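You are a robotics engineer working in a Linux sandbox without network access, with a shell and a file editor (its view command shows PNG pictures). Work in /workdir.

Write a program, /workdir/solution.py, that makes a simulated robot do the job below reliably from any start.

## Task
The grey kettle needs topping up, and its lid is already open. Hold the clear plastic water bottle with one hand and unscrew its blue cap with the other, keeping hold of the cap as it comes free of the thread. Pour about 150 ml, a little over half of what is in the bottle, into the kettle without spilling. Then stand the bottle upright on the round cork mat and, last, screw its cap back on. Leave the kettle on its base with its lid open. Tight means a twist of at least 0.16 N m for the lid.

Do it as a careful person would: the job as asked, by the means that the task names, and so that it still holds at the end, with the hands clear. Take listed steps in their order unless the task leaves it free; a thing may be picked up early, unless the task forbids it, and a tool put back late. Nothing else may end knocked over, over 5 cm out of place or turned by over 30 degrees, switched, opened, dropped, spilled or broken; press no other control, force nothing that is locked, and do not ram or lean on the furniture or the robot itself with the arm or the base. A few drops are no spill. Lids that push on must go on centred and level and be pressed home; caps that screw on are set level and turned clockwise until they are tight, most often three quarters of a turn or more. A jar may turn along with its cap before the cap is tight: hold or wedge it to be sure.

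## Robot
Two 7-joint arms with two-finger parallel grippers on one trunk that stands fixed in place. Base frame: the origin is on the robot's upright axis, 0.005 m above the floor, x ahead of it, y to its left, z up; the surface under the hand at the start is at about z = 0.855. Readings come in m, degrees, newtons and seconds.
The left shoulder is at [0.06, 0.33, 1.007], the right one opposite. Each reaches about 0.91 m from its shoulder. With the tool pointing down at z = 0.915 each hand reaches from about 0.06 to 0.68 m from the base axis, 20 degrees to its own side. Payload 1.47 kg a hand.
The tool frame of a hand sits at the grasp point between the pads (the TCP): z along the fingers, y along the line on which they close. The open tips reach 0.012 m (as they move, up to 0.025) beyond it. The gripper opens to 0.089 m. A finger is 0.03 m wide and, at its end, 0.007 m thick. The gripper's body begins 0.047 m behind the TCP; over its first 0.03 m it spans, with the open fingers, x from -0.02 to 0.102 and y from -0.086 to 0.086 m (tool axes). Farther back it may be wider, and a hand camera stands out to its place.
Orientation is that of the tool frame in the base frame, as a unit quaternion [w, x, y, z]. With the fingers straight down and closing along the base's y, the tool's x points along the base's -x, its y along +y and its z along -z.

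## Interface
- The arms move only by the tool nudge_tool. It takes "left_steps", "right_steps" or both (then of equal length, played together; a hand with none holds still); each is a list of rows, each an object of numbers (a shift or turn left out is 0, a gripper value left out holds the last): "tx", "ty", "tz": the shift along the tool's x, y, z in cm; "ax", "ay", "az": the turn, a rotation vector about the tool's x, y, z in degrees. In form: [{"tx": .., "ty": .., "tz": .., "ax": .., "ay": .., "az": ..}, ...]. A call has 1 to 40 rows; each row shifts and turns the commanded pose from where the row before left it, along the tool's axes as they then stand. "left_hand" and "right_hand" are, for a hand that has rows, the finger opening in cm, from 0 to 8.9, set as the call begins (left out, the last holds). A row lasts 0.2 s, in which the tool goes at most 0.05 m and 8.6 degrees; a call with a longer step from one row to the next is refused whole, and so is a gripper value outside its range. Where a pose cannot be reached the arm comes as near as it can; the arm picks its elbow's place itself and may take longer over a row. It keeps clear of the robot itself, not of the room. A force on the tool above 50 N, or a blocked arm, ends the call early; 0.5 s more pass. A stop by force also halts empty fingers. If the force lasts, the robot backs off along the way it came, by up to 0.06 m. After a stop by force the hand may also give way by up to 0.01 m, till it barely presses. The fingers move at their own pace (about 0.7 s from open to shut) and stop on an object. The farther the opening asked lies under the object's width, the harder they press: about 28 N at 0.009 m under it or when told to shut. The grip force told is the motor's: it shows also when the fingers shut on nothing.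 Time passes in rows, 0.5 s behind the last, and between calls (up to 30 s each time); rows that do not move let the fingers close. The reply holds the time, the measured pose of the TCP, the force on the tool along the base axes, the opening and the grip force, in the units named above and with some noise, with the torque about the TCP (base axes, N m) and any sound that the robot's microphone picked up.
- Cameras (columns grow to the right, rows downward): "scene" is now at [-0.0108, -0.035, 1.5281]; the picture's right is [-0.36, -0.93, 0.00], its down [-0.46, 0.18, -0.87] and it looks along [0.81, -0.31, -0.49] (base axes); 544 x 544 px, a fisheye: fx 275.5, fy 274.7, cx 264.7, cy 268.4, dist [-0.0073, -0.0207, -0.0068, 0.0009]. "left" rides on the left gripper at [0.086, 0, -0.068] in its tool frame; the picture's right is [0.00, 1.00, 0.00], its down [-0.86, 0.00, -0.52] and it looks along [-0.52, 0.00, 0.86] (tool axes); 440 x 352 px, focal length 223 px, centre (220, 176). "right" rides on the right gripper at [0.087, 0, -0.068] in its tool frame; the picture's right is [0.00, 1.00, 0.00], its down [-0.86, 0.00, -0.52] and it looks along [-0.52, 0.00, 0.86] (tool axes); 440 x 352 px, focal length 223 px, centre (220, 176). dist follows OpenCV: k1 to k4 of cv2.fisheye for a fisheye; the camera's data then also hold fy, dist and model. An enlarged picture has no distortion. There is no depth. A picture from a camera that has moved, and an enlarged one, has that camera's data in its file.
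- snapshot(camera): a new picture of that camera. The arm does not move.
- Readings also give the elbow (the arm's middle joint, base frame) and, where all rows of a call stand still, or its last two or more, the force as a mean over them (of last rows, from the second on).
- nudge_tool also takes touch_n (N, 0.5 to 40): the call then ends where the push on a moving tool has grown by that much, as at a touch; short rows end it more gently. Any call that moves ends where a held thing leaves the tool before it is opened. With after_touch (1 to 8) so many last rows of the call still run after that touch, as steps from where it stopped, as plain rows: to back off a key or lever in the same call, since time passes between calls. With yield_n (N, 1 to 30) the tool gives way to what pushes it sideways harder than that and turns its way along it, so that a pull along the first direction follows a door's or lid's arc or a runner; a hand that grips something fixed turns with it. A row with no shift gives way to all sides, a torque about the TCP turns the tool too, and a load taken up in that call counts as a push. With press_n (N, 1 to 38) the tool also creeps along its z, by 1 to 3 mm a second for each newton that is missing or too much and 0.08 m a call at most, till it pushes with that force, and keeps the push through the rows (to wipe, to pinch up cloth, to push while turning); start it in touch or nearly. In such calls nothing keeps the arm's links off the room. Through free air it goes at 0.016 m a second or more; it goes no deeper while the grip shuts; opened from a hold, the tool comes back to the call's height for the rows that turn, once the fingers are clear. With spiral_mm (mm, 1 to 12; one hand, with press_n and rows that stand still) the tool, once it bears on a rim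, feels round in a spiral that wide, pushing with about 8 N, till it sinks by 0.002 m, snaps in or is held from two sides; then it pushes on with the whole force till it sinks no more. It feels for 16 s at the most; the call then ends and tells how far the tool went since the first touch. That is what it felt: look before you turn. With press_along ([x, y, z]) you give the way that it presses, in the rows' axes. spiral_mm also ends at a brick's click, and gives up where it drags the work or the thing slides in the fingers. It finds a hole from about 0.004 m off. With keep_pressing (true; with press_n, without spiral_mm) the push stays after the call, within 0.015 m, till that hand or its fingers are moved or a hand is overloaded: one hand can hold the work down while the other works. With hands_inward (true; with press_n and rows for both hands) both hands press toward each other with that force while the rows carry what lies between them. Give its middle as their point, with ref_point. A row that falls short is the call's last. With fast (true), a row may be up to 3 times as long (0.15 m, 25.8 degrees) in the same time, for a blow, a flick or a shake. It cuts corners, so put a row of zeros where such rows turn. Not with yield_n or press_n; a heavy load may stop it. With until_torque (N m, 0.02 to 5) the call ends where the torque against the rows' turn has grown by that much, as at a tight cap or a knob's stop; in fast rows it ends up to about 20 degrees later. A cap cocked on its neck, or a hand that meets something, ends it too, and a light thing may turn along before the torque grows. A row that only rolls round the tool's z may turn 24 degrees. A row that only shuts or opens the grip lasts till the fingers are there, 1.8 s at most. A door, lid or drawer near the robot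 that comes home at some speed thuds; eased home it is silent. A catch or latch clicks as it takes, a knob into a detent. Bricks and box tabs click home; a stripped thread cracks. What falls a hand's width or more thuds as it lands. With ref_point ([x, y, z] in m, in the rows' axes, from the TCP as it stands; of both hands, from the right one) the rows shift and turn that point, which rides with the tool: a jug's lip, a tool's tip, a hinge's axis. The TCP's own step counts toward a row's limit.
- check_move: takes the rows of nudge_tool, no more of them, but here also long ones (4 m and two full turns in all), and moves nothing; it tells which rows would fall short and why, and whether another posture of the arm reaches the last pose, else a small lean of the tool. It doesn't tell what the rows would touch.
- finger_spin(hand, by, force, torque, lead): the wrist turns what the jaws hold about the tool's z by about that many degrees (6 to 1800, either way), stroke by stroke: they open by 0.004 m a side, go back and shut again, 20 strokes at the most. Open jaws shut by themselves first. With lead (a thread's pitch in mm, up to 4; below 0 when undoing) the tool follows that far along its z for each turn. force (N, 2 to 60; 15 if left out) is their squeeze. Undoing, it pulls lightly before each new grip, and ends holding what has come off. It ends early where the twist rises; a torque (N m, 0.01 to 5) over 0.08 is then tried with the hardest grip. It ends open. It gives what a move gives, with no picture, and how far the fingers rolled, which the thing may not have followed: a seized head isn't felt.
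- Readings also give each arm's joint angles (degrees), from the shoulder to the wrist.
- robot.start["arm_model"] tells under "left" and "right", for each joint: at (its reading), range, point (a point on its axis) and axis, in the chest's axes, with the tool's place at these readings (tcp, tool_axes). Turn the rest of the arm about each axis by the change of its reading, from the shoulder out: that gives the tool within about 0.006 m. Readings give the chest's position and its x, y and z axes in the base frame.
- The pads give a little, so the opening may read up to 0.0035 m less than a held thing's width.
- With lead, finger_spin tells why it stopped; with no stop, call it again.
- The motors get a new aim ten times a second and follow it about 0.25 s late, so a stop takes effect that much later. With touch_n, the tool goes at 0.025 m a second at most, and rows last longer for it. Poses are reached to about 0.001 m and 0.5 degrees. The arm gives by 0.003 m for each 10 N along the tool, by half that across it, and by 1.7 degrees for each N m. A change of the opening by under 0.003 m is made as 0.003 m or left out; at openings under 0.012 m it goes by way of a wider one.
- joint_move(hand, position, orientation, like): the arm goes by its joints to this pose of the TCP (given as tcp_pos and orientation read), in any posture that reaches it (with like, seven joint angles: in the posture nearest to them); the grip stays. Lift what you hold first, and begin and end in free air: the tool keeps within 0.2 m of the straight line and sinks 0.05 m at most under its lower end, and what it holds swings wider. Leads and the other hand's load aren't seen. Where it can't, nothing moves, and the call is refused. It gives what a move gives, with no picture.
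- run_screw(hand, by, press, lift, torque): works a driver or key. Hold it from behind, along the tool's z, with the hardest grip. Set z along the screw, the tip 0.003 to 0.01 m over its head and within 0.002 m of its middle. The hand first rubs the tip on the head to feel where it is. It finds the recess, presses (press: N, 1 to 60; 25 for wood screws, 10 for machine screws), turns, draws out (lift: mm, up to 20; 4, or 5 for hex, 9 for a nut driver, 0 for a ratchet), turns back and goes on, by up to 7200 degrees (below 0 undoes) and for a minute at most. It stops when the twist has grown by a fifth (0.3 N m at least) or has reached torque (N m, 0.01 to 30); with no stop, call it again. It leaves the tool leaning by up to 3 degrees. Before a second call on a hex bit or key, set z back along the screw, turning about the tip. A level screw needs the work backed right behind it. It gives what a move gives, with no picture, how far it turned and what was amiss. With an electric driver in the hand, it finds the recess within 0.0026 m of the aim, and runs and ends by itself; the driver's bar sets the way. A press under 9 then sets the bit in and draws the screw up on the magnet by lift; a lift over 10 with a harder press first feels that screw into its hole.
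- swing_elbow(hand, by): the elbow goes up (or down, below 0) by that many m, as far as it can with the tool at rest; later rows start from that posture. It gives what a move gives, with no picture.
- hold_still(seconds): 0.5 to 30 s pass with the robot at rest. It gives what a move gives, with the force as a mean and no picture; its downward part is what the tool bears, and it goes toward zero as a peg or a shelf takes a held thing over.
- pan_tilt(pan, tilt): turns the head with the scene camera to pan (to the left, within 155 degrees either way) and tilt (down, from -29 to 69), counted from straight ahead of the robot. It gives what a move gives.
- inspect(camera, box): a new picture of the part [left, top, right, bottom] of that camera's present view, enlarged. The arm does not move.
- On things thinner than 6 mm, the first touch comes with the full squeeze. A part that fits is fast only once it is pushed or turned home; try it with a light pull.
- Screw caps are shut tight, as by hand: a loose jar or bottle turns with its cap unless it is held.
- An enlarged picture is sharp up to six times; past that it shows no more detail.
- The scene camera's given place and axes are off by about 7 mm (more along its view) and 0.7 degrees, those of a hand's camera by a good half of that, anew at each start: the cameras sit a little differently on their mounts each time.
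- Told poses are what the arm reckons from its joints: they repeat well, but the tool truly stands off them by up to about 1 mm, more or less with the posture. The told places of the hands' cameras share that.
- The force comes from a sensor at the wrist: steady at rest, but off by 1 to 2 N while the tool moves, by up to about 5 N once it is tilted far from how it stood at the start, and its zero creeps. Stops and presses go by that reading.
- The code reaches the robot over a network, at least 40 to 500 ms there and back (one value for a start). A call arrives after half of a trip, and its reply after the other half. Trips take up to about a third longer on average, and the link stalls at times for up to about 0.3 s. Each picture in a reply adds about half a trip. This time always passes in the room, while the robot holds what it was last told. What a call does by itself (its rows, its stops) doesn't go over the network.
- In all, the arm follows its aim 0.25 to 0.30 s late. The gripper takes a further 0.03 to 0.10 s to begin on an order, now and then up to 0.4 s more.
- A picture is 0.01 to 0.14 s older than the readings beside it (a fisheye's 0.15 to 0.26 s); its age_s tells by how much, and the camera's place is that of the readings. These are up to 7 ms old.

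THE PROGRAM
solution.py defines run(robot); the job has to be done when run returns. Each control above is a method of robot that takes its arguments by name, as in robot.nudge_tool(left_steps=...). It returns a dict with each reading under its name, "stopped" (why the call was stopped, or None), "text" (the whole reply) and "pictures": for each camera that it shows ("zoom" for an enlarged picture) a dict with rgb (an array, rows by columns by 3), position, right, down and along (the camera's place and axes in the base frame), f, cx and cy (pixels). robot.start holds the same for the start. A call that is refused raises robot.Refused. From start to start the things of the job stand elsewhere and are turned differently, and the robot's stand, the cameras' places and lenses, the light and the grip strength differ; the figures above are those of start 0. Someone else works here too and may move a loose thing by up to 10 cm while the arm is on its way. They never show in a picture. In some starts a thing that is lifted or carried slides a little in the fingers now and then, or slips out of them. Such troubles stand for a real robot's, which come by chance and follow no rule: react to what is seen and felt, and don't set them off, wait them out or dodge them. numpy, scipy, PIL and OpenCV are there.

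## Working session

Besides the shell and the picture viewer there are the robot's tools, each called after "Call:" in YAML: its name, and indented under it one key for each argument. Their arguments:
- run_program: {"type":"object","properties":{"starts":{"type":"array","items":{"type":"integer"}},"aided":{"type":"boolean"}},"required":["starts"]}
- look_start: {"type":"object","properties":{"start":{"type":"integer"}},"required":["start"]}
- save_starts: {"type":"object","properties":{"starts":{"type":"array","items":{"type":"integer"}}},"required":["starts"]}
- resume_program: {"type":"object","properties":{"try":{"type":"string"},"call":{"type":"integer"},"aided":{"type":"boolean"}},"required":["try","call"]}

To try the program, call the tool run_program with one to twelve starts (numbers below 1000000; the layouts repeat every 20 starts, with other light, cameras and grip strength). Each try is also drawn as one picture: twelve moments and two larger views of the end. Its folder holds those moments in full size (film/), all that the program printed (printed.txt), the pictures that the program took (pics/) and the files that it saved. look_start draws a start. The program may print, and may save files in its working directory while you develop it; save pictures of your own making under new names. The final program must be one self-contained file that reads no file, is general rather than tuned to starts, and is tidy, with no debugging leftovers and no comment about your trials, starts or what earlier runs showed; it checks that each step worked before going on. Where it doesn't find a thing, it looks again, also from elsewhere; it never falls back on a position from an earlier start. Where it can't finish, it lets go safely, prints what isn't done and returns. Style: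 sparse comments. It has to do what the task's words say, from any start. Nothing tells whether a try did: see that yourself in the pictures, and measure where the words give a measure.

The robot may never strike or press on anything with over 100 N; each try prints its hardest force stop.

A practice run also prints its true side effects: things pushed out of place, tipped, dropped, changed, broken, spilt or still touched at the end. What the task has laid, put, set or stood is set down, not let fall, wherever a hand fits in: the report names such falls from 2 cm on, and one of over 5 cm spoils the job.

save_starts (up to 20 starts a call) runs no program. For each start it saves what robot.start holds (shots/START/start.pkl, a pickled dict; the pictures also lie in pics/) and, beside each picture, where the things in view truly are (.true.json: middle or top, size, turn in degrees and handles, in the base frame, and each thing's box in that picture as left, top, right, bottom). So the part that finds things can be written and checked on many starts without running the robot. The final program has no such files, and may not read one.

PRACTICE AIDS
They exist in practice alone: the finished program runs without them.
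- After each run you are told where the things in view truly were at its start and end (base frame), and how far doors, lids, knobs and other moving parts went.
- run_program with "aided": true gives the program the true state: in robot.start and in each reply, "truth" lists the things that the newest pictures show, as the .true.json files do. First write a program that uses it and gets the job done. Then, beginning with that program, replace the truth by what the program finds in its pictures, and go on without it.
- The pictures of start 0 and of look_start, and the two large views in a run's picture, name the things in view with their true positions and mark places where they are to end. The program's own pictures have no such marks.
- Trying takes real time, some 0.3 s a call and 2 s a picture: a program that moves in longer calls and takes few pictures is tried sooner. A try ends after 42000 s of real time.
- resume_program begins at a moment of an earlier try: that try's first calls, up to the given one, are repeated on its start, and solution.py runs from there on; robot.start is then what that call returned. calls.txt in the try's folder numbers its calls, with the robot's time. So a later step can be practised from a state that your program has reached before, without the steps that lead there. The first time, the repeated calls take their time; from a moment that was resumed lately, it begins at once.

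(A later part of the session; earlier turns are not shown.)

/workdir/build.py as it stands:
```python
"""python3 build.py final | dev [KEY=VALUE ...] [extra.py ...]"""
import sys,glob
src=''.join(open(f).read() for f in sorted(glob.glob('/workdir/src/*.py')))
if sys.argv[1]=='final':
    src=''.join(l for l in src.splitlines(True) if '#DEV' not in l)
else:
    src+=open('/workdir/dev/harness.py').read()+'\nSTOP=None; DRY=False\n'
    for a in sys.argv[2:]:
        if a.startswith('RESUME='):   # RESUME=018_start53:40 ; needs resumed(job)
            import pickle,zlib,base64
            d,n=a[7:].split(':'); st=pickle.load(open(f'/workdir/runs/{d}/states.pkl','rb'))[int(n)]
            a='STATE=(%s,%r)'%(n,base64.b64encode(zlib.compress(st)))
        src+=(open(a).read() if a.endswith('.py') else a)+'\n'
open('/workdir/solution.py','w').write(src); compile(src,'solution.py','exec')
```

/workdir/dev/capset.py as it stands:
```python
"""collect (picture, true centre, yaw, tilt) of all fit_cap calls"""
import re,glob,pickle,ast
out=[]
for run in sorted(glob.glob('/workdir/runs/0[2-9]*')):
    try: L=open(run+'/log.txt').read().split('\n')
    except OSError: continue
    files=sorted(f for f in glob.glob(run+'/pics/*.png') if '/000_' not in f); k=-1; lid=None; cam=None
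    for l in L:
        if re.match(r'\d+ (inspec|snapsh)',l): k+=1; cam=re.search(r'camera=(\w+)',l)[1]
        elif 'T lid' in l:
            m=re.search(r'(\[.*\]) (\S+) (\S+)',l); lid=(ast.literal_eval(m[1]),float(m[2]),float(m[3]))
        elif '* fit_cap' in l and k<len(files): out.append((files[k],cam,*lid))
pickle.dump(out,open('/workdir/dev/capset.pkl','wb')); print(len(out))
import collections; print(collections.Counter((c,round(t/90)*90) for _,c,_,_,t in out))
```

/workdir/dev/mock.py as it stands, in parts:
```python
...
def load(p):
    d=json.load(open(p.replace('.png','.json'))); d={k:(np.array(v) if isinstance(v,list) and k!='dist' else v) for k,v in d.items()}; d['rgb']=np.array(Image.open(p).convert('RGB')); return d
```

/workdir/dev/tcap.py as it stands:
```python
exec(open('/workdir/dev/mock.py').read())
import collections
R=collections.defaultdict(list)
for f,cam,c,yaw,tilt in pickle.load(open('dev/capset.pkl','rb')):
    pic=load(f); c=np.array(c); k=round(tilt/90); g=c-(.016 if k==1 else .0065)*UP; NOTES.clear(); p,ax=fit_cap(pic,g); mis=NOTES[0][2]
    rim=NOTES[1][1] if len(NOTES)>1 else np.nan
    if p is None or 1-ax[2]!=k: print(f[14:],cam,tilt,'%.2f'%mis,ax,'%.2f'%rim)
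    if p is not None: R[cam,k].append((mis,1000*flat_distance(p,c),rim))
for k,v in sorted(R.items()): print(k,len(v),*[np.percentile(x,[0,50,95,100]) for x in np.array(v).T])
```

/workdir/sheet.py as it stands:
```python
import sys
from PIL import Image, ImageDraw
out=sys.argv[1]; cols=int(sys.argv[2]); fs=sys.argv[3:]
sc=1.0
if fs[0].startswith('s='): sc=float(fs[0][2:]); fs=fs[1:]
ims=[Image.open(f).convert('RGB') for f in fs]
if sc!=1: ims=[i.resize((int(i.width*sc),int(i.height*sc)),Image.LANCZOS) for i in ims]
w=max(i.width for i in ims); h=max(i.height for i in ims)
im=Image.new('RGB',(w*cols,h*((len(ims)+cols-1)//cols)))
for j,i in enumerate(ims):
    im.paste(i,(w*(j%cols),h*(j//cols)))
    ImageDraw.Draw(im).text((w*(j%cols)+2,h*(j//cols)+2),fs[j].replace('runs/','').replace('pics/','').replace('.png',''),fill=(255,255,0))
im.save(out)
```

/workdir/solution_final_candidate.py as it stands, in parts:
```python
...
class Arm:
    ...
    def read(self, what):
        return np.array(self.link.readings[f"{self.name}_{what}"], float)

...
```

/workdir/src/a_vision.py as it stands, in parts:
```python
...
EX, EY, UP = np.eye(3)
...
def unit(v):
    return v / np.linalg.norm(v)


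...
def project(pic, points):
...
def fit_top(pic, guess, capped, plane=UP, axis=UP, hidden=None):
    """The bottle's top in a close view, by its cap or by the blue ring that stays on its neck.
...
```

View /tmp/v.png

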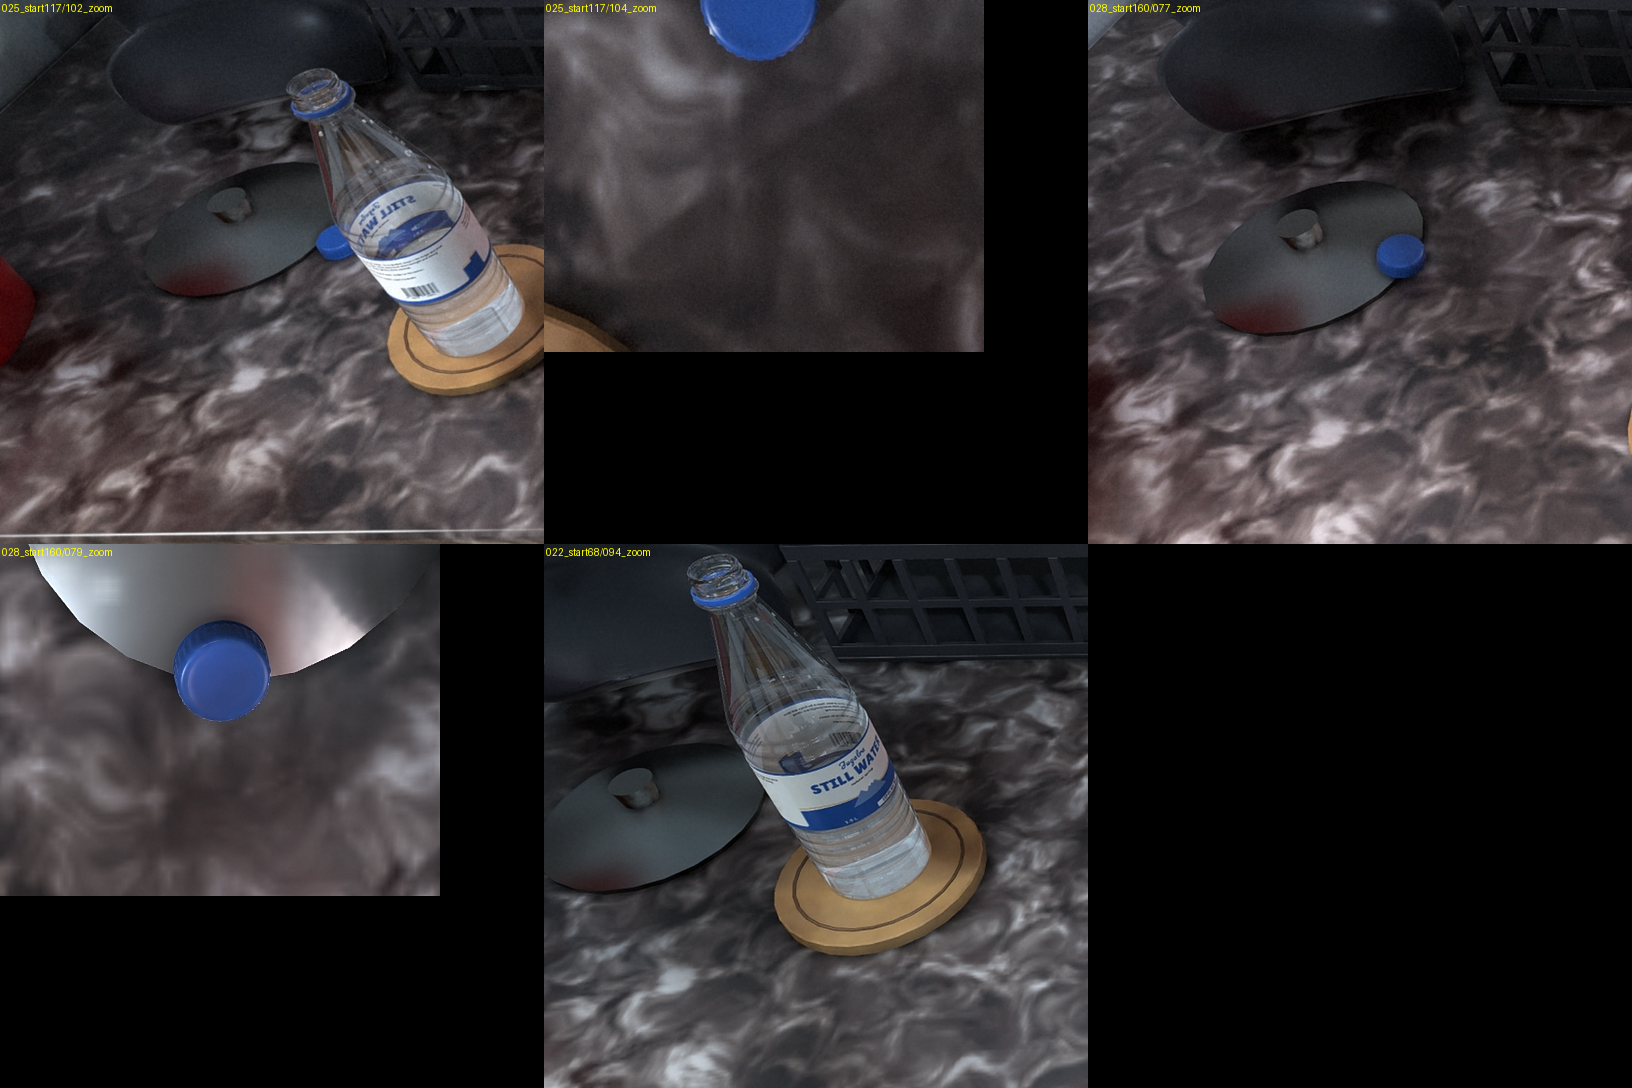

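```bash
cd /workdir && grep -n "def fit_patch" -A30 src/a_vision.py; grep -n "fit_patch" src/*.py dev/*.py
```

```text
201:def fit_patch(pic, mask, shape, guess, least, normals=OUTWARD):
202-    """The best match of a shape to the mask's patches of at least that many square millimetres."""
203-    mm = 0.001 * pixels_per_metre(pic, guess)
204-    found = [match_outline(pic, mask, shape, on_plane(pic, patch.mean(0), guess, pic["along"]), normals)
205-             for patch in blobs(mask, least * mm * mm, int(mm) + 1)[:8]]
206-    return max(found, key=lambda f: f[1], default=(None, 0.0))
207-
208-
209-def fit_top(pic, guess, capped, plane=UP, axis=UP, hidden=None):
210-    """The bottle's top in a close view, by its cap or by the blue ring that stays on its neck.
211-
212-    It is taken to lie on the plane through the guess with the normal `plane`; without
213-    one, its size tells the range. `hidden` is a convex shape in front of it.
214-    """
215-    shape = lathe(CAP_PROFILE + RING_PROFILE if capped else RING_PROFILE, axis)
216-    middle, mask, normals = shape.mean(0), blue_mask(pic, hidden), OUTWARD
217-    if hidden is not None or not capped:
218-        near_side = project(pic, guess + 0.01 * np.cross(axis, np.cross(axis, pic["along"]))) - project(pic, guess)
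219-        normals = normals[normals @ unit(near_side) > -0.1]
220-    centre, score = fit_patch(pic, mask, shape - middle, guess + middle, 300 if capped else 25, normals)
221-    note('fit_top', None if centre is None else centre - middle, score)  #DEV
222-    if score < 0.48:
223-        return None
224-    return (centre if plane is None else on_plane(pic, project(pic, centre), guess + middle, plane)) - middle
225-
226-
227-def fit_cap(pic, guess):
228-    """Where the loose cap lies on the ground of the guess, and its axis.
229-
230-    The axis points up if the closed end does, down if the hollow shows and is level for a cap on its side.
231-    """
src/a_vision.py:201:def fit_patch(pic, mask, shape, guess, least, normals=OUTWARD):
src/a_vision.py:220:    centre, score = fit_patch(pic, mask, shape - middle, guess + middle, 300 if capped else 25, normals)
```

```bash
cd /workdir && sed -i 's/def fit_patch(pic, mask, shape, guess, least, normals=OUTWARD):/def fit_patch(pic, mask, shape, guess, least, normals):/' src/a_vision.py && python3 build.py dev DRY=True "SCEN={1:'beside',18:'drop',3:'latebeside',2:'drop',4:'middrop',6:'drop',8:'latedrop',11:'middrop',14:'beside',15:'drop',19:'latedrop'}" dev/scen.py
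```

```text
(no output)
```

Call:
run_program:
  starts: [161,167,158,183,162,184,166,168,151,154,155,159]
  aided: true

```text
start 161: the program ran to its end; ended at 428 s after 242 calls; force stops 0; side effects: none; picture: runs/029_start161/film.png
truly, at the start (base frame, m): large water bottle middle [0.399, -0.023, 0.985], turned 122.0 degrees; kettle middle [0.647, -0.266, 0.974], turned -89.0 degrees; cork trivet middle [0.666, 0.273, 0.866], turned 9.0 degrees; lid middle [0.399, -0.023, 1.107], turned 122.0 degrees; kettle lid middle [0.648, -0.288, 1.132], turned to 82.0 degrees (shut 0.0, open 82.0)
truly, at the end (base frame, m): large water bottle middle [0.664, 0.275, 0.997], turned 114.0 degrees; kettle middle [0.647, -0.266, 0.974], turned -89.0 degrees; cork trivet middle [0.666, 0.273, 0.866], turned 9.0 degrees; lid middle [0.664, 0.275, 1.119], turned 164.0 degrees; seedling crate middle [0.848, 0.39, 1.035], turned -89.0 degrees; water heater gas cock middle [0.831, 0.519, 1.205], turned to -0.0 degrees (shut 0.0, open 90.0); plastic beaker middle [0.862, 0.071, 0.92], turned -89.0 degrees; water heater igniter button middle [0.708, 0.581, 1.38], slid to -0.0 (shut 0.0, open 0.002); seedling crate middle [0.848, 0.39, 0.918], turned -89.0 degrees; water heater knob middle [0.7, 0.676, 1.38], turned to 0.0 degrees (shut 0.0, open 170.0); flower pot middle [0.443, 0.78, 1.026], turned -89.0 degrees
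truly, parts that move: kettle lid turns from 0 (shut) to 82 (open) degrees: 82 at the start, 82 to 82 on the way, 82 at the end; water heater igniter button slides from 0 (shut) to 2 (open) mm: -0 at the start, -0 to -0 on the way, -0 at the end; water heater knob turns from 0 (shut) to 170 (open) degrees: 0 at the start, 0 to 0 on the way, 0 at the end; kettle switch turns from 0 (shut) to 14 (open) degrees: 0 at the start, 0 to 0 on the way, 0 at the end; kitchen top drawer slides from 0 (shut) to 384 (open) mm: 0 at the start, 0 to 0 on the way, 0 at the end; water heater gas cock turns from 0 (shut) to 90 (open) degrees: -0 at the start, -0 to -0 on the way, -0 at the end; pan cupboard right door turns from 0 (shut) to 100 (open) degrees: 0 at the start, 0 to 0 on the way, 0 at the end; kitchen third drawer slides from 0 (shut) to 384 (open) mm: 0 at the start, 0 to 0 on the way, 0 at the end
SCEN 1 beside
Taking the cap again: emulated.

start 167: the program ran to its end; ended at 138 s after 89 calls; force stops 0; side effects: none; picture: runs/029_start167/film.png
truly, at the start (base frame, m): large water bottle middle [0.342, 0.015, 0.976], turned 92.0 degrees; kettle middle [0.577, -0.262, 0.965], turned -91.0 degrees; cork trivet middle [0.418, 0.292, 0.857], turned -60.0 degrees; lid middle [0.342, 0.015, 1.098], turned 92.0 degrees; kettle lid middle [0.577, -0.284, 1.124], turned to 82.0 degrees (shut 0.0, open 82.0)
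truly, at the end (base frame, m): large water bottle middle [0.412, 0.294, 0.988], turned 101.0 degrees; kettle middle [0.577, -0.262, 0.965], turned -91.0 degrees; cork trivet middle [0.418, 0.293, 0.857], turned -60.0 degrees; lid middle [0.412, 0.294, 1.111], turned 102.0 degrees; water heater igniter button middle [0.666, 0.582, 1.372], slid to -0.0 (shut 0.0, open 0.002); plastic beaker middle [0.738, 0.118, 0.912], turned -91.0 degrees; water heater gas cock middle [0.786, 0.516, 1.196], turned to -0.0 degrees (shut 0.0, open 90.0); seedling crate middle [0.8, 0.387, 1.027], turned -91.0 degrees; flower pot middle [0.408, 0.79, 1.017], turned -91.0 degrees
truly, parts that move: kettle lid turns from 0 (shut) to 82 (open) degrees: 82 at the start, 82 to 82 on the way, 82 at the end; water heater igniter button slides from 0 (shut) to 2 (open) mm: -0 at the start, -0 to -0 on the way, -0 at the end; water heater knob turns from 0 (shut) to 170 (open) degrees: 0 at the start, 0 to 0 on the way, 0 at the end; water heater pilot gas button slides from 0 (shut) to 2 (open) mm: -0 at the start, -0 to -0 on the way, -0 at the end; water heater gas cock turns from 0 (shut) to 90 (open) degrees: -0 at the start, -0 to -0 on the way, -0 at the end; kettle switch turns from 0 (shut) to 14 (open) degrees: 0 at the start, 0 to 0 on the way, 0 at the end; kitchen top drawer slides from 0 (shut) to 384 (open) mm: 0 at the start, 0 to 0 on the way, 0 at the end; cooker gas cock turns from 0 (shut) to 90 (open) degrees: 90 at the start, 90 to 90 on the way, 90 at the end
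SCEN 7 None

start 158: the program ran to its end; ended at 276 s after 181 calls; force stops 0; side effects: none; picture: runs/029_start158/film.png
truly, at the start (base frame, m): large water bottle middle [0.34, -0.112, 0.994], turned -145.0 degrees; kettle middle [0.544, -0.306, 0.983], turned -96.0 degrees; cork trivet middle [0.545, 0.145, 0.875], turned 105.0 degrees; lid middle [0.34, -0.112, 1.116], turned -145.0 degrees; kettle lid middle [0.542, -0.328, 1.141], turned to 82.0 degrees (shut 0.0, open 82.0); kettle switch middle [0.445, -0.32, 0.907], turned to 0.0 degrees (shut 0.0, open 14.0); left curtain middle [0.683, -0.252, 1.487], its own corners [[0.709, 0.182, 1.042], [0.626, -0.686, 1.037], [0.644, -0.691, 1.94], [0.725, 0.169, 1.939]], 5% lying open
truly, at the end (base frame, m): large water bottle middle [0.55, 0.151, 1.006], turned -158.0 degrees; kettle middle [0.544, -0.306, 0.983], turned -96.0 degrees; cork trivet middle [0.545, 0.145, 0.875], turned 105.0 degrees; lid middle [0.55, 0.151, 1.128], turned -90.0 degrees; plastic beaker middle [0.719, 0.062, 0.929], turned -96.0 degrees; water heater igniter button middle [0.7, 0.528, 1.389], slid to -0.0 (shut 0.0, open 0.002); seedling crate middle [0.818, 0.323, 1.044], turned -96.0 degrees; water heater knob middle [0.703, 0.623, 1.389], turned to 0.0 degrees (shut 0.0, open 170.0); flower pot middle [0.46, 0.756, 1.035], turned -96.0 degrees; kettle lid middle [0.542, -0.328, 1.141], turned to 82.0 degrees (shut 0.0, open 82.0); kettle base cord middle [0.727, -0.117, 0.875]; water heater pilot gas button middle [0.716, 0.682, 1.389], slid to -0.0 (shut 0.0, open 0.002); water heater gas cock middle [0.815, 0.453, 1.214], turned to -0.0 degrees (shut 0.0, open 90.0)
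truly, parts that move: kettle lid turns from 0 (shut) to 82 (open) degrees: 82 at the start, 82 to 82 on the way, 82 at the end; kettle switch turns from 0 (shut) to 14 (open) degrees: 0 at the start, 0 to 0 on the way, 0 at the end; water heater igniter button slides from 0 (shut) to 2 (open) mm: -0 at the start, -0 to -0 on the way, -0 at the end; water heater knob turns from 0 (shut) to 170 (open) degrees: 0 at the start, 0 to 0 on the way, 0 at the end; water heater pilot gas button slides from 0 (shut) to 2 (open) mm: -0 at the start, -0 to -0 on the way, -0 at the end; kitchen top drawer slides from 0 (shut) to 384 (open) mm: 0 at the start, 0 to 0 on the way, 0 at the end; kitchen third drawer slides from 0 (shut) to 384 (open) mm: 0 at the start, 0 to 0 on the way, 0 at the end; water heater gas cock turns from 0 (shut) to 90 (open) degrees: -0 at the start, -0 to -0 on the way, -0 at the end
SCEN 18 drop
Taking the cap again: the cap is not between the fingers.

start 183: the program ran to its end; ended at 483 s after 255 calls; force stops 0; side effects: none; picture: runs/029_start183/film.png
truly, at the start (base frame, m): large water bottle middle [0.602, 0.124, 0.991], turned 127.0 degrees; kettle middle [0.56, -0.269, 0.98], turned -96.0 degrees; cork trivet middle [0.541, 0.344, 0.872], turned 161.0 degrees; kettle lid middle [0.559, -0.291, 1.138], turned to 82.0 degrees (shut 0.0, open 82.0); lid middle [0.602, 0.124, 1.113], turned 127.0 degrees
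truly, at the end (base frame, m): large water bottle middle [0.537, 0.347, 1.003], turned 144.0 degrees; kettle middle [0.56, -0.269, 0.98], turned -96.0 degrees; cork trivet middle [0.541, 0.345, 0.872], turned 161.0 degrees; lid middle [0.537, 0.347, 1.125], turned -16.0 degrees; water heater gas cock middle [0.835, 0.488, 1.211], turned to -0.0 degrees (shut 0.0, open 90.0); seedling crate middle [0.837, 0.359, 1.042], turned -96.0 degrees; water heater igniter button middle [0.72, 0.564, 1.386], slid to -0.0 (shut 0.0, open 0.002); pot lid middle [0.589, 0.581, 0.884], turned -96.0 degrees; seedling crate middle [0.837, 0.359, 0.925], turned -96.0 degrees; water heater knob middle [0.723, 0.659, 1.386], turned to 0.0 degrees (shut 0.0, open 170.0); plastic beaker middle [0.823, 0.128, 0.926], turned -96.0 degrees
truly, parts that move: kettle lid turns from 0 (shut) to 82 (open) degrees: 82 at the start, 82 to 82 on the way, 82 at the end; water heater igniter button slides from 0 (shut) to 2 (open) mm: -0 at the start, -0 to -0 on the way, -0 at the end; water heater knob turns from 0 (shut) to 170 (open) degrees: 0 at the start, 0 to 0 on the way, 0 at the end; kettle switch turns from 0 (shut) to 14 (open) degrees: 0 at the start, 0 to 0 on the way, 0 at the end; water heater gas cock turns from 0 (shut) to 90 (open) degrees: -0 at the start, -0 to -0 on the way, -0 at the end; cooker gas cock turns from 0 (shut) to 90 (open) degrees: 90 at the start, 90 to 90 on the way, 90 at the end; kitchen top drawer slides from 0 (shut) to 384 (open) mm: 0 at the start, 0 to 0 on the way, 0 at the end; water heater pilot gas button slides from 0 (shut) to 2 (open) mm: -0 at the start, -0 to -0 on the way, -0 at the end
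SCEN 3 latebeside
Taking the cap again: emulated.

start 162: the program ran to its end; ended at 206 s after 134 calls; force stops 0; side effects: none; picture: runs/029_start162/film.png
truly, at the start (base frame, m): large water bottle middle [0.535, 0.06, 0.982], turned 9.0 degrees; kettle middle [0.571, -0.252, 0.971], turned -92.0 degrees; cork trivet middle [0.332, 0.112, 0.863], turned -60.0 degrees; lid middle [0.535, 0.06, 1.104], turned 9.0 degrees; kettle lid middle [0.571, -0.274, 1.129], turned to 82.0 degrees (shut 0.0, open 82.0); kettle switch middle [0.474, -0.273, 0.895], turned to 0.0 degrees (shut 0.0, open 14.0)
truly, at the end (base frame, m): large water bottle middle [0.335, 0.11, 0.994], turned 28.0 degrees; kettle middle [0.571, -0.252, 0.971], turned -92.0 degrees; cork trivet middle [0.332, 0.111, 0.863], turned -60.0 degrees; lid middle [0.335, 0.11, 1.116], turned -24.0 degrees; water heater igniter button middle [0.666, 0.592, 1.377], slid to -0.0 (shut 0.0, open 0.002); water heater knob middle [0.662, 0.687, 1.377], turned to 0.0 degrees (shut 0.0, open 170.0); kettle lid middle [0.571, -0.274, 1.129], turned to 82.0 degrees (shut 0.0, open 82.0); water heater gas cock middle [0.786, 0.525, 1.202], turned to -0.0 degrees (shut 0.0, open 90.0)
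truly, parts that move: kettle lid turns from 0 (shut) to 82 (open) degrees: 82 at the start, 82 to 82 on the way, 82 at the end; kettle switch turns from 0 (shut) to 14 (open) degrees: 0 at the start, 0 to 0 on the way, 0 at the end; water heater igniter button slides from 0 (shut) to 2 (open) mm: -0 at the start, -0 to -0 on the way, -0 at the end; water heater knob turns from 0 (shut) to 170 (open) degrees: 0 at the start, 0 to 0 on the way, 0 at the end; water heater gas cock turns from 0 (shut) to 90 (open) degrees: -0 at the start, -0 to -0 on the way, -0 at the end; kitchen top drawer slides from 0 (shut) to 384 (open) mm: 0 at the start, 0 to 0 on the way, 0 at the end; pan cupboard right door turns from 0 (shut) to 100 (open) degrees: 0 at the start, 0 to 0 on the way, 0 at the end; cooker gas cock turns from 0 (shut) to 90 (open) degrees: 90 at the start, 90 to 90 on the way, 90 at the end
SCEN 2 drop
Taking the cap again: the cap is not between the fingers.

start 184: the program ran to its end; ended at 341 s after 213 calls; force stops 0; side effects: none; picture: runs/029_start184/film.png
truly, at the start (base frame, m): large water bottle middle [0.422, -0.032, 0.994], turned -53.0 degrees; kettle middle [0.658, -0.17, 0.983], turned -87.0 degrees; cork trivet middle [0.416, 0.214, 0.875], turned 126.0 degrees; lid middle [0.422, -0.032, 1.116], turned -53.0 degrees; kettle lid middle [0.66, -0.192, 1.142], turned to 82.0 degrees (shut 0.0, open 82.0)
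truly, at the end (base frame, m): large water bottle middle [0.415, 0.217, 1.006], turned -53.0 degrees; kettle middle [0.658, -0.17, 0.983], turned -87.0 degrees; cork trivet middle [0.416, 0.214, 0.875], turned 126.0 degrees; lid middle [0.415, 0.217, 1.129], turned -172.0 degrees; water heater igniter button middle [0.69, 0.678, 1.39], slid to -0.0 (shut 0.0, open 0.002); kettle lid middle [0.66, -0.192, 1.142], turned to 82.0 degrees (shut 0.0, open 82.0)
truly, parts that move: kettle lid turns from 0 (shut) to 82 (open) degrees: 82 at the start, 82 to 82 on the way, 82 at the end; water heater igniter button slides from 0 (shut) to 2 (open) mm: -0 at the start, -0 to -0 on the way, -0 at the end; kettle switch turns from 0 (shut) to 14 (open) degrees: 0 at the start, 0 to 0 on the way, 0 at the end; kitchen top drawer slides from 0 (shut) to 384 (open) mm: 0 at the start, 0 to 0 on the way, 0 at the end; kitchen third drawer slides from 0 (shut) to 384 (open) mm: 0 at the start, 0 to 0 on the way, 0 at the end; cooker gas cock turns from 0 (shut) to 90 (open) degrees: 90 at the start, 90 to 90 on the way, 90 at the end; pan cupboard right door turns from 0 (shut) to 100 (open) degrees: 0 at the start, 0 to 0 on the way, 0 at the end; water heater gas cock turns from 0 (shut) to 90 (open) degrees: -0 at the start, -0 to -0 on the way, -0 at the end
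SCEN 4 middrop
Taking the cap again: the cap is not between the fingers.

start 166: the program ran to its end; ended at 471 s after 296 calls; force stops 0; side effects: none; picture: runs/029_start166/film.png
truly, at the start (base frame, m): large water bottle middle [0.576, 0.298, 0.988], turned 15.0 degrees; kettle middle [0.659, -0.18, 0.977], turned -90.0 degrees; cork trivet middle [0.395, 0.088, 0.869], turned 30.0 degrees; lid middle [0.576, 0.298, 1.11], turned 15.0 degrees; kettle lid middle [0.659, -0.202, 1.136], turned to 82.0 degrees (shut 0.0, open 82.0)
truly, at the end (base frame, m): large water bottle middle [0.397, 0.096, 1.0], turned 1.0 degrees; kettle middle [0.659, -0.18, 0.977], turned -90.0 degrees; cork trivet middle [0.395, 0.088, 0.869], turned 30.0 degrees; lid middle [0.397, 0.096, 1.123], turned -148.0 degrees; kettle lid middle [0.659, -0.202, 1.136], turned to 82.0 degrees (shut 0.0, open 82.0); kettle switch middle [0.562, -0.205, 0.901], turned to 0.0 degrees (shut 0.0, open 14.0); water heater igniter button middle [0.724, 0.666, 1.384], slid to -0.0 (shut 0.0, open 0.002)
truly, parts that move: kettle lid turns from 0 (shut) to 82 (open) degrees: 82 at the start, 82 to 82 on the way, 82 at the end; water heater igniter button slides from 0 (shut) to 2 (open) mm: -0 at the start, -0 to -0 on the way, -0 at the end; water heater gas cock turns from 0 (shut) to 90 (open) degrees: -0 at the start, -0 to -0 on the way, -0 at the end; kettle switch turns from 0 (shut) to 14 (open) degrees: 0 at the start, 0 to 0 on the way, 0 at the end; kitchen top drawer slides from 0 (shut) to 384 (open) mm: 0 at the start, 0 to 0 on the way, 0 at the end; pan cupboard right door turns from 0 (shut) to 100 (open) degrees: 0 at the start, 0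 to 0 on the way, 0 at the end; kitchen third drawer slides from 0 (shut) to 384 (open) mm: 0 at the start, 0 to 0 on the way, 0 at the end; cooker front left knob turns from 0 (shut) to 160 (open) degrees: 0 at the start, 0 to 0 on the way, 0 at the end
SCEN 6 drop
Taking the cap again: the cap is not between the fingers.
Taking the cap again: the left hand lost what it held.
Taking the cap again: the left hand lost what it held.
Taking the cap again: the left hand lost what it held.
Taking the cap again: the cap slid in the fingers.

start 168: the program ran to its end; ended at 141 s after 93 calls; force stops 0; side effects: big water bottle/cap on the floor; big water bottle/cap was dropped, not set down; picture: runs/029_start168/film.png
truly, at the start (base frame, m): large water bottle middle [0.406, 0.035, 0.993], turned -36.0 degrees; kettle middle [0.679, -0.216, 0.982], turned -88.0 degrees; cork trivet middle [0.525, 0.438, 0.874], turned 106.0 degrees; lid middle [0.406, 0.035, 1.115], turned -36.0 degrees; kettle lid middle [0.681, -0.237, 1.141], turned to 82.0 degrees (shut 0.0, open 82.0)
truly, at the end (base frame, m): large water bottle middle [0.526, 0.437, 1.005], turned -25.0 degrees; kettle middle [0.679, -0.216, 0.982], turned -88.0 degrees; cork trivet middle [0.525, 0.438, 0.874], turned 106.0 degrees; water heater igniter button middle [0.715, 0.632, 1.388], slid to -0.0 (shut 0.0, open 0.002); kettle lid middle [0.681, -0.237, 1.141], turned to 82.0 degrees (shut 0.0, open 82.0)
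truly, parts that move: kettle lid turns from 0 (shut) to 82 (open) degrees: 82 at the start, 82 to 82 on the way, 82 at the end; water heater igniter button slides from 0 (shut) to 2 (open) mm: -0 at the start, -0 to -0 on the way, -0 at the end; kettle switch turns from 0 (shut) to 14 (open) degrees: 0 at the start, 0 to 0 on the way, 0 at the end; kitchen top drawer slides from 0 (shut) to 384 (open) mm: 0 at the start, 0 to 0 on the way, 0 at the end; water heater knob turns from 0 (shut) to 170 (open) degrees: 0 at the start, 0 to 0 on the way, 0 at the end; water heater gas cock turns from 0 (shut) to 90 (open) degrees: -0 at the start, -0 to -0 on the way, -0 at the end
SCEN 8 latedrop
Taking the cap again: the cap is not between the fingers.
Stopped: the cap was not found. Not done: screw the cap back on.

start 151: the program ran to its end; ended at 212 s after 146 calls; force stops 0; side effects: none; picture: runs/029_start151/film.png
truly, at the start (base frame, m): large water bottle middle [0.567, 0.033, 0.989], turned -129.0 degrees; kettle middle [0.625, -0.224, 0.978], turned -85.0 degrees; cork trivet middle [0.426, 0.278, 0.87], turned -40.0 degrees; lid middle [0.567, 0.033, 1.111], turned -129.0 degrees; kettle lid middle [0.628, -0.246, 1.136], turned to 82.0 degrees (shut 0.0, open 82.0)
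truly, at the end (base frame, m): large water bottle middle [0.416, 0.283, 1.001], turned -104.0 degrees; kettle middle [0.625, -0.224, 0.978], turned -85.0 degrees; cork trivet middle [0.426, 0.278, 0.87], turned -40.0 degrees; lid middle [0.416, 0.283, 1.123], turned -150.0 degrees; water heater igniter button middle [0.624, 0.625, 1.384], slid to -0.0 (shut 0.0, open 0.002); plastic beaker middle [0.691, 0.167, 0.924], turned -85.0 degrees; water heater gas cock middle [0.751, 0.572, 1.209], turned to -0.0 degrees (shut 0.0, open 90.0)
truly, parts that move: kettle lid turns from 0 (shut) to 82 (open) degrees: 82 at the start, 82 to 82 on the way, 82 at the end; water heater igniter button slides from 0 (shut) to 2 (open) mm: -0 at the start, -0 to -0 on the way, -0 at the end; water heater knob turns from 0 (shut) to 170 (open) degrees: 0 at the start, 0 to 0 on the way, 0 at the end; water heater gas cock turns from 0 (shut) to 90 (open) degrees: -0 at the start, -0 to -0 on the way, -0 at the end; kettle switch turns from 0 (shut) to 14 (open) degrees: 0 at the start, 0 to 0 on the way, 0 at the end; cooker gas cock turns from 0 (shut) to 90 (open) degrees: 90 at the start, 90 to 90 on the way, 90 at the end; kitchen top drawer slides from 0 (shut) to 384 (open) mm: 0 at the start, 0 to 0 on the way, 0 at the end
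SCEN 11 middrop
Taking the cap again: the cap is not between the fingers.

start 154: the program ran to its end; ended at 361 s after 186 calls; force stops 0; side effects: none; picture: runs/029_start154/film.png
truly, at the start (base frame, m): large water bottle middle [0.437, -0.111, 0.984], turned 139.0 degrees; kettle middle [0.587, -0.254, 0.973], turned -96.0 degrees; cork trivet middle [0.604, 0.197, 0.865], turned 15.0 degrees; lid middle [0.437, -0.111, 1.106], turned 139.0 degrees; kettle lid middle [0.586, -0.275, 1.131], turned to 82.0 degrees (shut 0.0, open 82.0)
truly, at the end (base frame, m): large water bottle middle [0.604, 0.2, 0.996], turned 154.0 degrees; kettle middle [0.587, -0.254, 0.973], turned -96.0 degrees; cork trivet middle [0.604, 0.198, 0.865], turned 15.0 degrees; lid middle [0.604, 0.2, 1.118], turned -33.0 degrees; plastic beaker middle [0.84, 0.053, 0.919], turned -96.0 degrees; seedling crate middle [0.862, 0.375, 1.035], turned -96.0 degrees; water heater igniter button middle [0.745, 0.58, 1.379], slid to -0.0 (shut 0.0, open 0.002); kettle lid middle [0.586, -0.275, 1.131], turned to 82.0 degrees (shut 0.0, open 82.0); kettle base cord middle [0.771, -0.065, 0.865]; water heater gas cock middle [0.859, 0.505, 1.204], turned to -0.0 degrees (shut 0.0, open 90.0)
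truly, parts that move: kettle lid turns from 0 (shut) to 82 (open) degrees: 82 at the start, 82 to 82 on the way, 82 at the end; water heater igniter button slides from 0 (shut) to 2 (open) mm: -0 at the start, -0 to -0 on the way, -0 at the end; kettle switch turns from 0 (shut) to 14 (open) degrees: 0 at the start, 0 to 0 on the way, 0 at the end; kitchen top drawer slides from 0 (shut) to 384 (open) mm: 0 at the start, 0 to 0 on the way, 0 at the end; kitchen third drawer slides from 0 (shut) to 384 (open) mm: 0 at the start, 0 to 0 on the way, 0 at the end; water heater gas cock turns from 0 (shut) to 90 (open) degrees: -0 at the start, -0 to -0 on the way, -0 at the end; water heater knob turns from 0 (shut) to 170 (open) degrees: 0 at the start, 0 to 0 on the way, 0 at the end; cooker gas cock turns from 0 (shut) to 90 (open) degrees: 90 at the start, 90 to 90 on the way, 90 at the end
SCEN 14 beside
Taking the cap again: emulated.

start 155: the program ran to its end; ended at 221 s after 167 calls; force stops 0; side effects: none; picture: runs/029_start155/film.png
truly, at the start (base frame, m): large water bottle middle [0.337, -0.038, 0.982], turned 72.0 degrees; kettle middle [0.611, -0.22, 0.971], turned -91.0 degrees; cork trivet middle [0.573, 0.23, 0.863], turned 59.0 degrees; lid middle [0.337, -0.038, 1.104], turned 72.0 degrees; kettle lid middle [0.611, -0.242, 1.129], turned to 82.0 degrees (shut 0.0, open 82.0)
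truly, at the end (base frame, m): large water bottle middle [0.576, 0.235, 0.994], turned 62.0 degrees; kettle middle [0.611, -0.22, 0.971], turned -91.0 degrees; cork trivet middle [0.573, 0.23, 0.863], turned 59.0 degrees; lid middle [0.576, 0.235, 1.116], turned 118.0 degrees; plastic beaker middle [0.769, 0.16, 0.917], turned -91.0 degrees; water heater igniter button middle [0.703, 0.624, 1.377], slid to -0.0 (shut 0.0, open 0.002); seedling crate middle [0.837, 0.428, 1.032], turned -91.0 degrees; kettle lid middle [0.611, -0.242, 1.129], turned to 81.9 degrees (shut 0.0, open 82.0); kettle base cord middle [0.779, -0.017, 0.863]
truly, parts that move: kettle lid turns from 0 (shut) to 82 (open) degrees: 82 at the start, 81.9 to 82 on the way, 81.9 at the end; water heater igniter button slides from 0 (shut) to 2 (open) mm: -0 at the start, -0 to -0 on the way, -0 at the end; kettle switch turns from 0 (shut) to 14 (open) degrees: 0 at the start, 0 to 0 on the way, 0 at the end; kitchen top drawer slides from 0 (shut) to 384 (open) mm: 0 at the start, 0 to 0 on the way, 0 at the end; water heater gas cock turns from 0 (shut) to 90 (open) degrees: -0 at the start, -0 to -0 on the way, -0 at the end; pan cupboard right door turns from 0 (shut) to 100 (open) degrees: 0 at the start, 0 to 0 on the way, 0 at the end; cooker gas cock turns from 0 (shut) to 90 (open) degrees: 90 at the start, 90 to 90 on the way, 90 at the end; kitchen third drawer slides from 0 (shut) to 384 (open) mm: 0 at the start, 0 to 0 on the way, 0 at the end
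SCEN 15 drop
Taking the cap again: the cap is not between the fingers.
Taking the cap again: the left hand lost what it held.

start 159: the program ran to its end; ended at 125 s after 91 calls; force stops 0; side effects: none; picture: runs/029_start159/film.png
truly, at the start (base frame, m): large water bottle middle [0.34, -0.1, 0.985], turned 70.0 degrees; kettle middle [0.617, -0.216, 0.973], turned -91.0 degrees; cork trivet middle [0.49, 0.174, 0.866], turned -63.0 degrees; lid middle [0.34, -0.1, 1.107], turned 70.0 degrees; kettle lid middle [0.617, -0.238, 1.132], turned to 82.0 degrees (shut 0.0, open 82.0); kettle switch middle [0.52, -0.237, 0.898], turned to 0.0 degrees (shut 0.0, open 14.0)
truly, at the end (base frame, m): large water bottle middle [0.488, 0.18, 0.997], turned 62.0 degrees; kettle middle [0.617, -0.216, 0.973], turned -91.0 degrees; cork trivet middle [0.49, 0.174, 0.866], turned -63.0 degrees; kettle lid middle [0.617, -0.238, 1.132], turned to 82.0 degrees (shut 0.0, open 82.0); water heater igniter button middle [0.709, 0.628, 1.38], slid to -0.0 (shut 0.0, open 0.002)
truly, parts that move: kettle lid turns from 0 (shut) to 82 (open) degrees: 82 at the start, 82 to 82 on the way, 82 at the end; kettle switch turns from 0 (shut) to 14 (open) degrees: 0 at the start, 0 to 0 on the way, 0 at the end; water heater igniter button slides from 0 (shut) to 2 (open) mm: -0 at the start, -0 to -0 on the way, -0 at the end; kitchen top drawer slides from 0 (shut) to 384 (open) mm: 0 at the start, 0 to 0 on the way, 0 at the end; cooker front left knob turns from 0 (shut) to 160 (open) degrees: 0 at the start, 0 to 0 on the way, 0 at the end; kitchen third drawer slides from 0 (shut) to 384 (open) mm: 0 at the start, 0 to 0 on the way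, 0 at the end; cooker gas cock turns from 0 (shut) to 90 (open) degrees: 90 at the start, 90 to 90 on the way, 90 at the end
SCEN 19 latedrop
Taking the cap again: the cap is not between the fingers.
Stopped: the cap was not found. Not done: screw the cap back on.
```

```bash
cd /workdir && for s in 166 155; do echo "=== $s"; grep -n -E "T lid|\* (pick|lay|EMULATE|overhang)|left the tool|pan_ti" runs/029_start$s/log.txt | sed -E 's/ t [0-9.]+ w[0-9]+//; s/ M \[[^]]*\]//; s/ q \[[^]]*\]//; s/ F \[[^]]*\]//; s/ +/ /g' | cut -c1-130 | awk '/T lid/{l=$0; next} {if(l) print l; l=""; print}' | tail -58; done; python3 sheet.py /tmp/v.png 3 $(ls runs/029_start159/pics/*_{scene,left}.png | sort | tail -6)
```

```text
=== 166
3: T lid [0.576, 0.298, 1.11] 15.0 0
7:3 pan_ti pan=0 tilt=45
70: T lid [0.461, 0.359, 1.184] 178.0 1
71: * EMULATE check_cap
74: T lid [0.473, 0.159, 0.87] -176.0 180
108: * pick [0.4727 0.1596 0.8633] [-0. -0. -1.] lean 55.0 twist 45.0 0.7849
114: T lid [0.472, 0.159, 0.87] -176.0 180
117: * overhang 0.0093
119: T lid [0.462, 0.155, 0.922] 173.0 125
120: * lay [ 0.4 -0.07 0.9453] yaw -139.6355 lean -35.0 0.9278
121:64 nudge_ left=27 [0.4469, 0.0799, 0.9452] o 0.0196 !! ['stopped in row 8 (left hand): the held thing left the tool; the comma
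122: T lid [0.432, 0.11, 0.882] 148.0 180
150: * pick [0.4316 0.1112 0.8753] [-0. -0. -1.] lean 55.0 twist 45.0 0.8065
156: T lid [0.432, 0.111, 0.882] 148.0 180
159: * overhang 0.0087
161: T lid [0.42, 0.108, 0.923] 131.0 128
162: * lay [ 0.4 -0.07 0.9453] yaw -139.6355 lean -35.0 0.9448
172: T lid [0.411, -0.055, 0.879] -50.0 90
198: * pick [ 0.4113 -0.0545 0.8633] [0.766 0.6428 0. ] lean 55.0 twist -92.4178 0.8973
206: * overhang 0.0086
208: T lid [0.414, -0.052, 0.928] -94.0 34
209: * lay [ 0.4 -0.07 0.9453] yaw -139.6355 lean -35.0 0.9942
217: T lid [0.411, -0.062, 0.87] -103.0 0
244: * pick [ 0.4116 -0.061 0.8633] [0. 0. 1.] lean 0.0 twist -15.0 0.9833
249: T lid [0.412, -0.061, 0.87] -103.0 0
252: * overhang 0.0017
254: T lid [0.412, -0.062, 0.925] -103.0 0
255:138 nudge_ left=9 [0.4111, -0.06, 1.0077] o 0.0196 !! ['stopped in row 3 (left hand): the held thing left the tool; the comman
256: T lid [0.392, -0.024, 0.87] -109.0 0
284: * pick [ 0.394 -0.0238 0.8633] [0. 0. 1.] lean 0.0 twist -45.0 0.9242
289: T lid [0.394, -0.024, 0.87] -109.0 0
292: * overhang 0.0017
296: T lid [0.394, -0.024, 1.147] -112.0 0
297:161 nudge_ left=16 [0.3847, 0.0981, 1.203] o 0.0196 !! ['heard: thud', 'stopped in row 5 (left hand): the held thing left the 
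298: T lid [0.391, 0.053, 0.882] -107.0 0
325: * pick [0.3905 0.0536 0.8753] [0. 0. 1.] lean 0.0 twist -45.0 0.8914
332: * overhang 0.0014
365: T lid [0.462, 0.36, 1.187] -21.0 0
367: * overhang now -0.0016
452: T lid [0.362, 0.431, 1.294] -8.0 0
456: * lay [0.4 0.43 0.9453] yaw 106.3895 lean 0.0 0.988
464: T lid [0.403, 0.418, 0.87] 82.0 0
491: * pick [0.4019 0.4188 0.8633] [0. 0. 1.] lean 0.0 twist -15.0 0.9833
496: T lid [0.403, 0.419, 0.87] 82.0 0
499: * overhang 0.0016
=== 155
3: T lid [0.337, -0.038, 1.104] 72.0 0
7:3 pan_ti pan=0 tilt=45
72: T lid [0.46, 0.301, 1.18] -83.0 1
73: * EMULATE check_cap
77: T lid [0.379, 0.323, 0.863] -83.0 0
109: * pick [0.3782 0.321 0.8558] [0. 0. 1.] lean 0.0 twist -15.0 0.9833
115: T lid [0.379, 0.322, 0.863] -83.0 0
118: * overhang 0.002
120: T lid [0.379, 0.322, 0.919] -83.0 0
121:66 nudge_ left=9 [0.378, 0.3215, 1.1589] o 0.02 !! ['heard: thud', 'stopped in row 9 (left hand): the held thing left the tool
124: T lid [0.339, 0.323, 0.863] -59.0 0
151: * pick [0.3374 0.3213 0.8558] [0. 0. 1.] lean 0.0 twist -15.0 0.9833
157: T lid [0.339, 0.322, 0.863] -59.0 0
160: * overhang 0.0021
```

View /tmp/v.png

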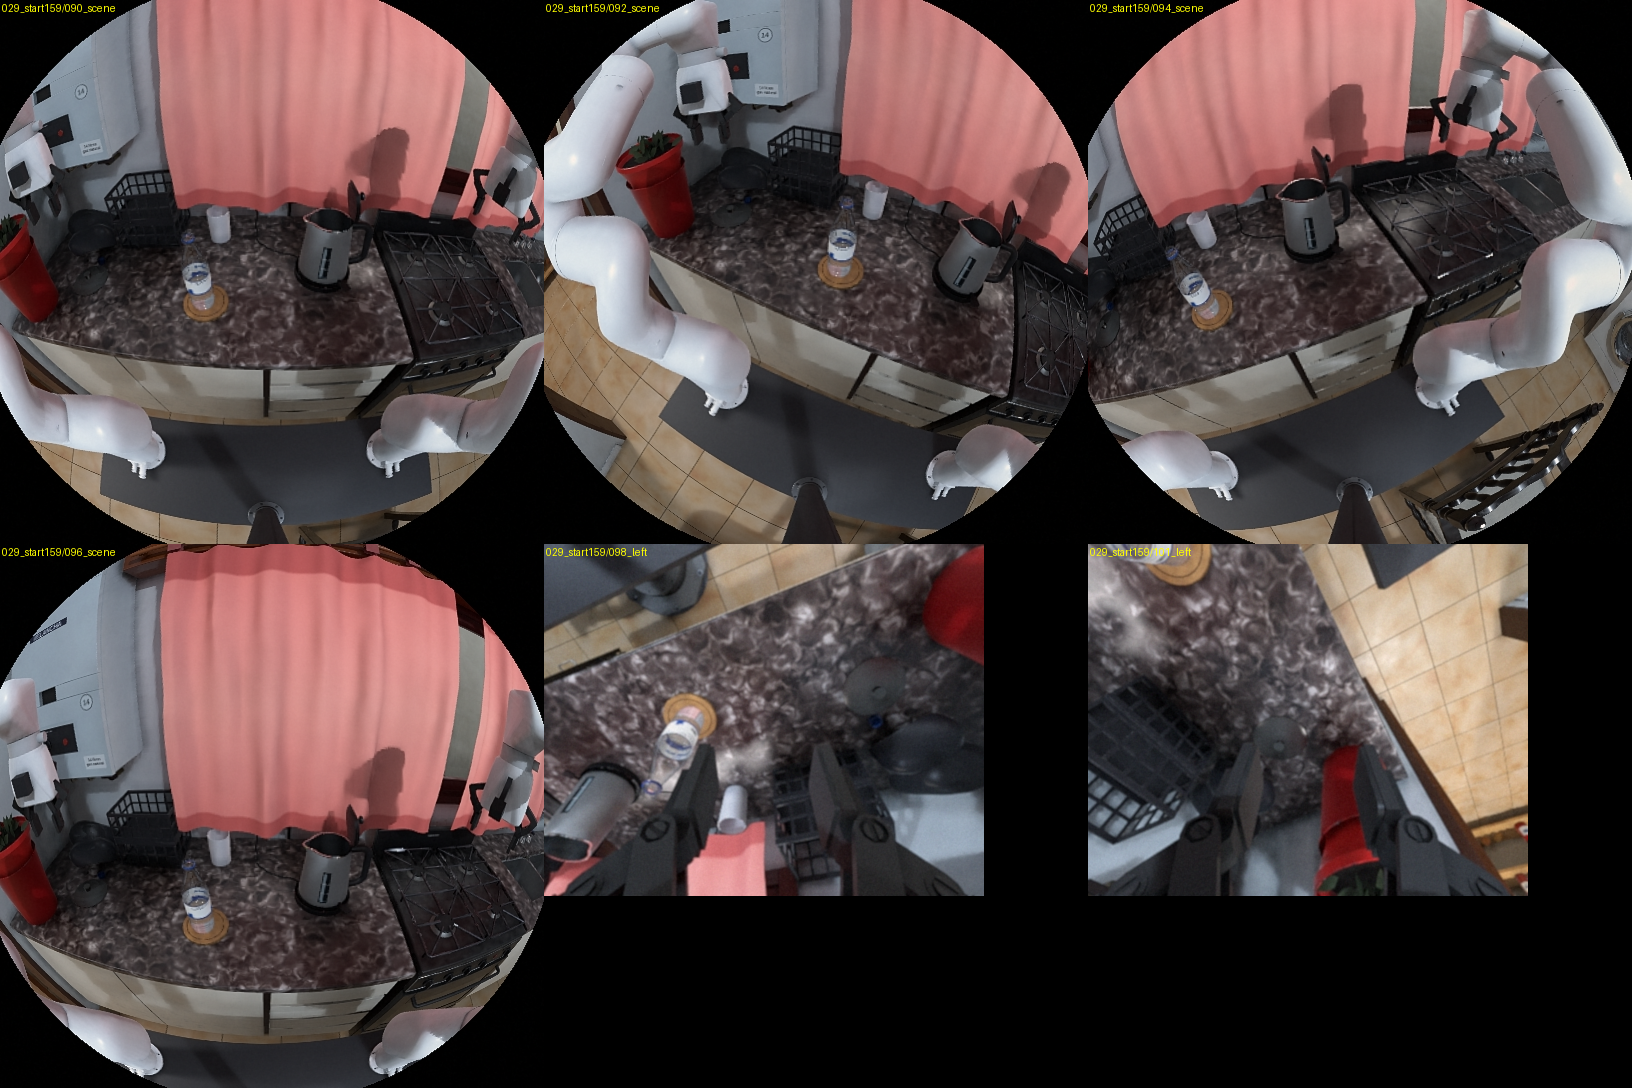

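```bash
cd /workdir && python3 - <<'E'
exec(open('/workdir/dev/mock.py').read())
fs=[sorted(glob.glob('runs/029_start167/pics/*_zoom.png'))[k] for k in (2,-1)]
out=[]
for f,top in zip(fs,([0.342,0.015,1.1045],[0.412,0.294,1.1175])):
    pic=load(f); top=fit_top(pic,np.array(top),True,None); print(f,top,pic['along'])
    im=cv2.resize(pic['rgb'],None,fx=1.8,fy=1.8,interpolation=cv2.INTER_CUBIC); side=unit(np.cross(pic['along'],UP))
    for d in range(0,41,5):
        for s in(-1,1):
            u=(1.8*project(pic,top-d/1000*UP+s*.016*side)).astype(int); cv2.circle(im,tuple(map(int,u)),2,(255,0,0),-1)
        cv2.putText(im,str(d),(int(u[0])+14,int(u[1])),0,.4,(255,255,0))
    out.append(im)
Image.fromarray(np.hstack(out)).save('/tmp/v.png')
E
ls runs | head -30; grep -n "0.011\|\.011" dev/e*.py | head
```

```text
runs/029_start167/pics/011_zoom.png [0.34 0.01 1.11] [-0.21  0.83 -0.52]
runs/029_start167/pics/106_zoom.png [0.41 0.29 1.12] [-0.1   0.86 -0.5 ]
002_start0
003_start0
004_start0
005_start0
005_start4
005_start7
006_start4
007_start4
008_start4
009_start4
010_start20
010_start21
010_start23
010_start25
010_start26
010_start28
010_start32
010_start33
010_start34
010_start36
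010_start38
010_start39
011_start4
011_start7
012_start1
012_start4
013_start1
013_start4
014_start1
014_start4
dev/e1.py:19:    b.go('left',[cap[0],cap[1],top+0.011],down(0),step=0.005)
```

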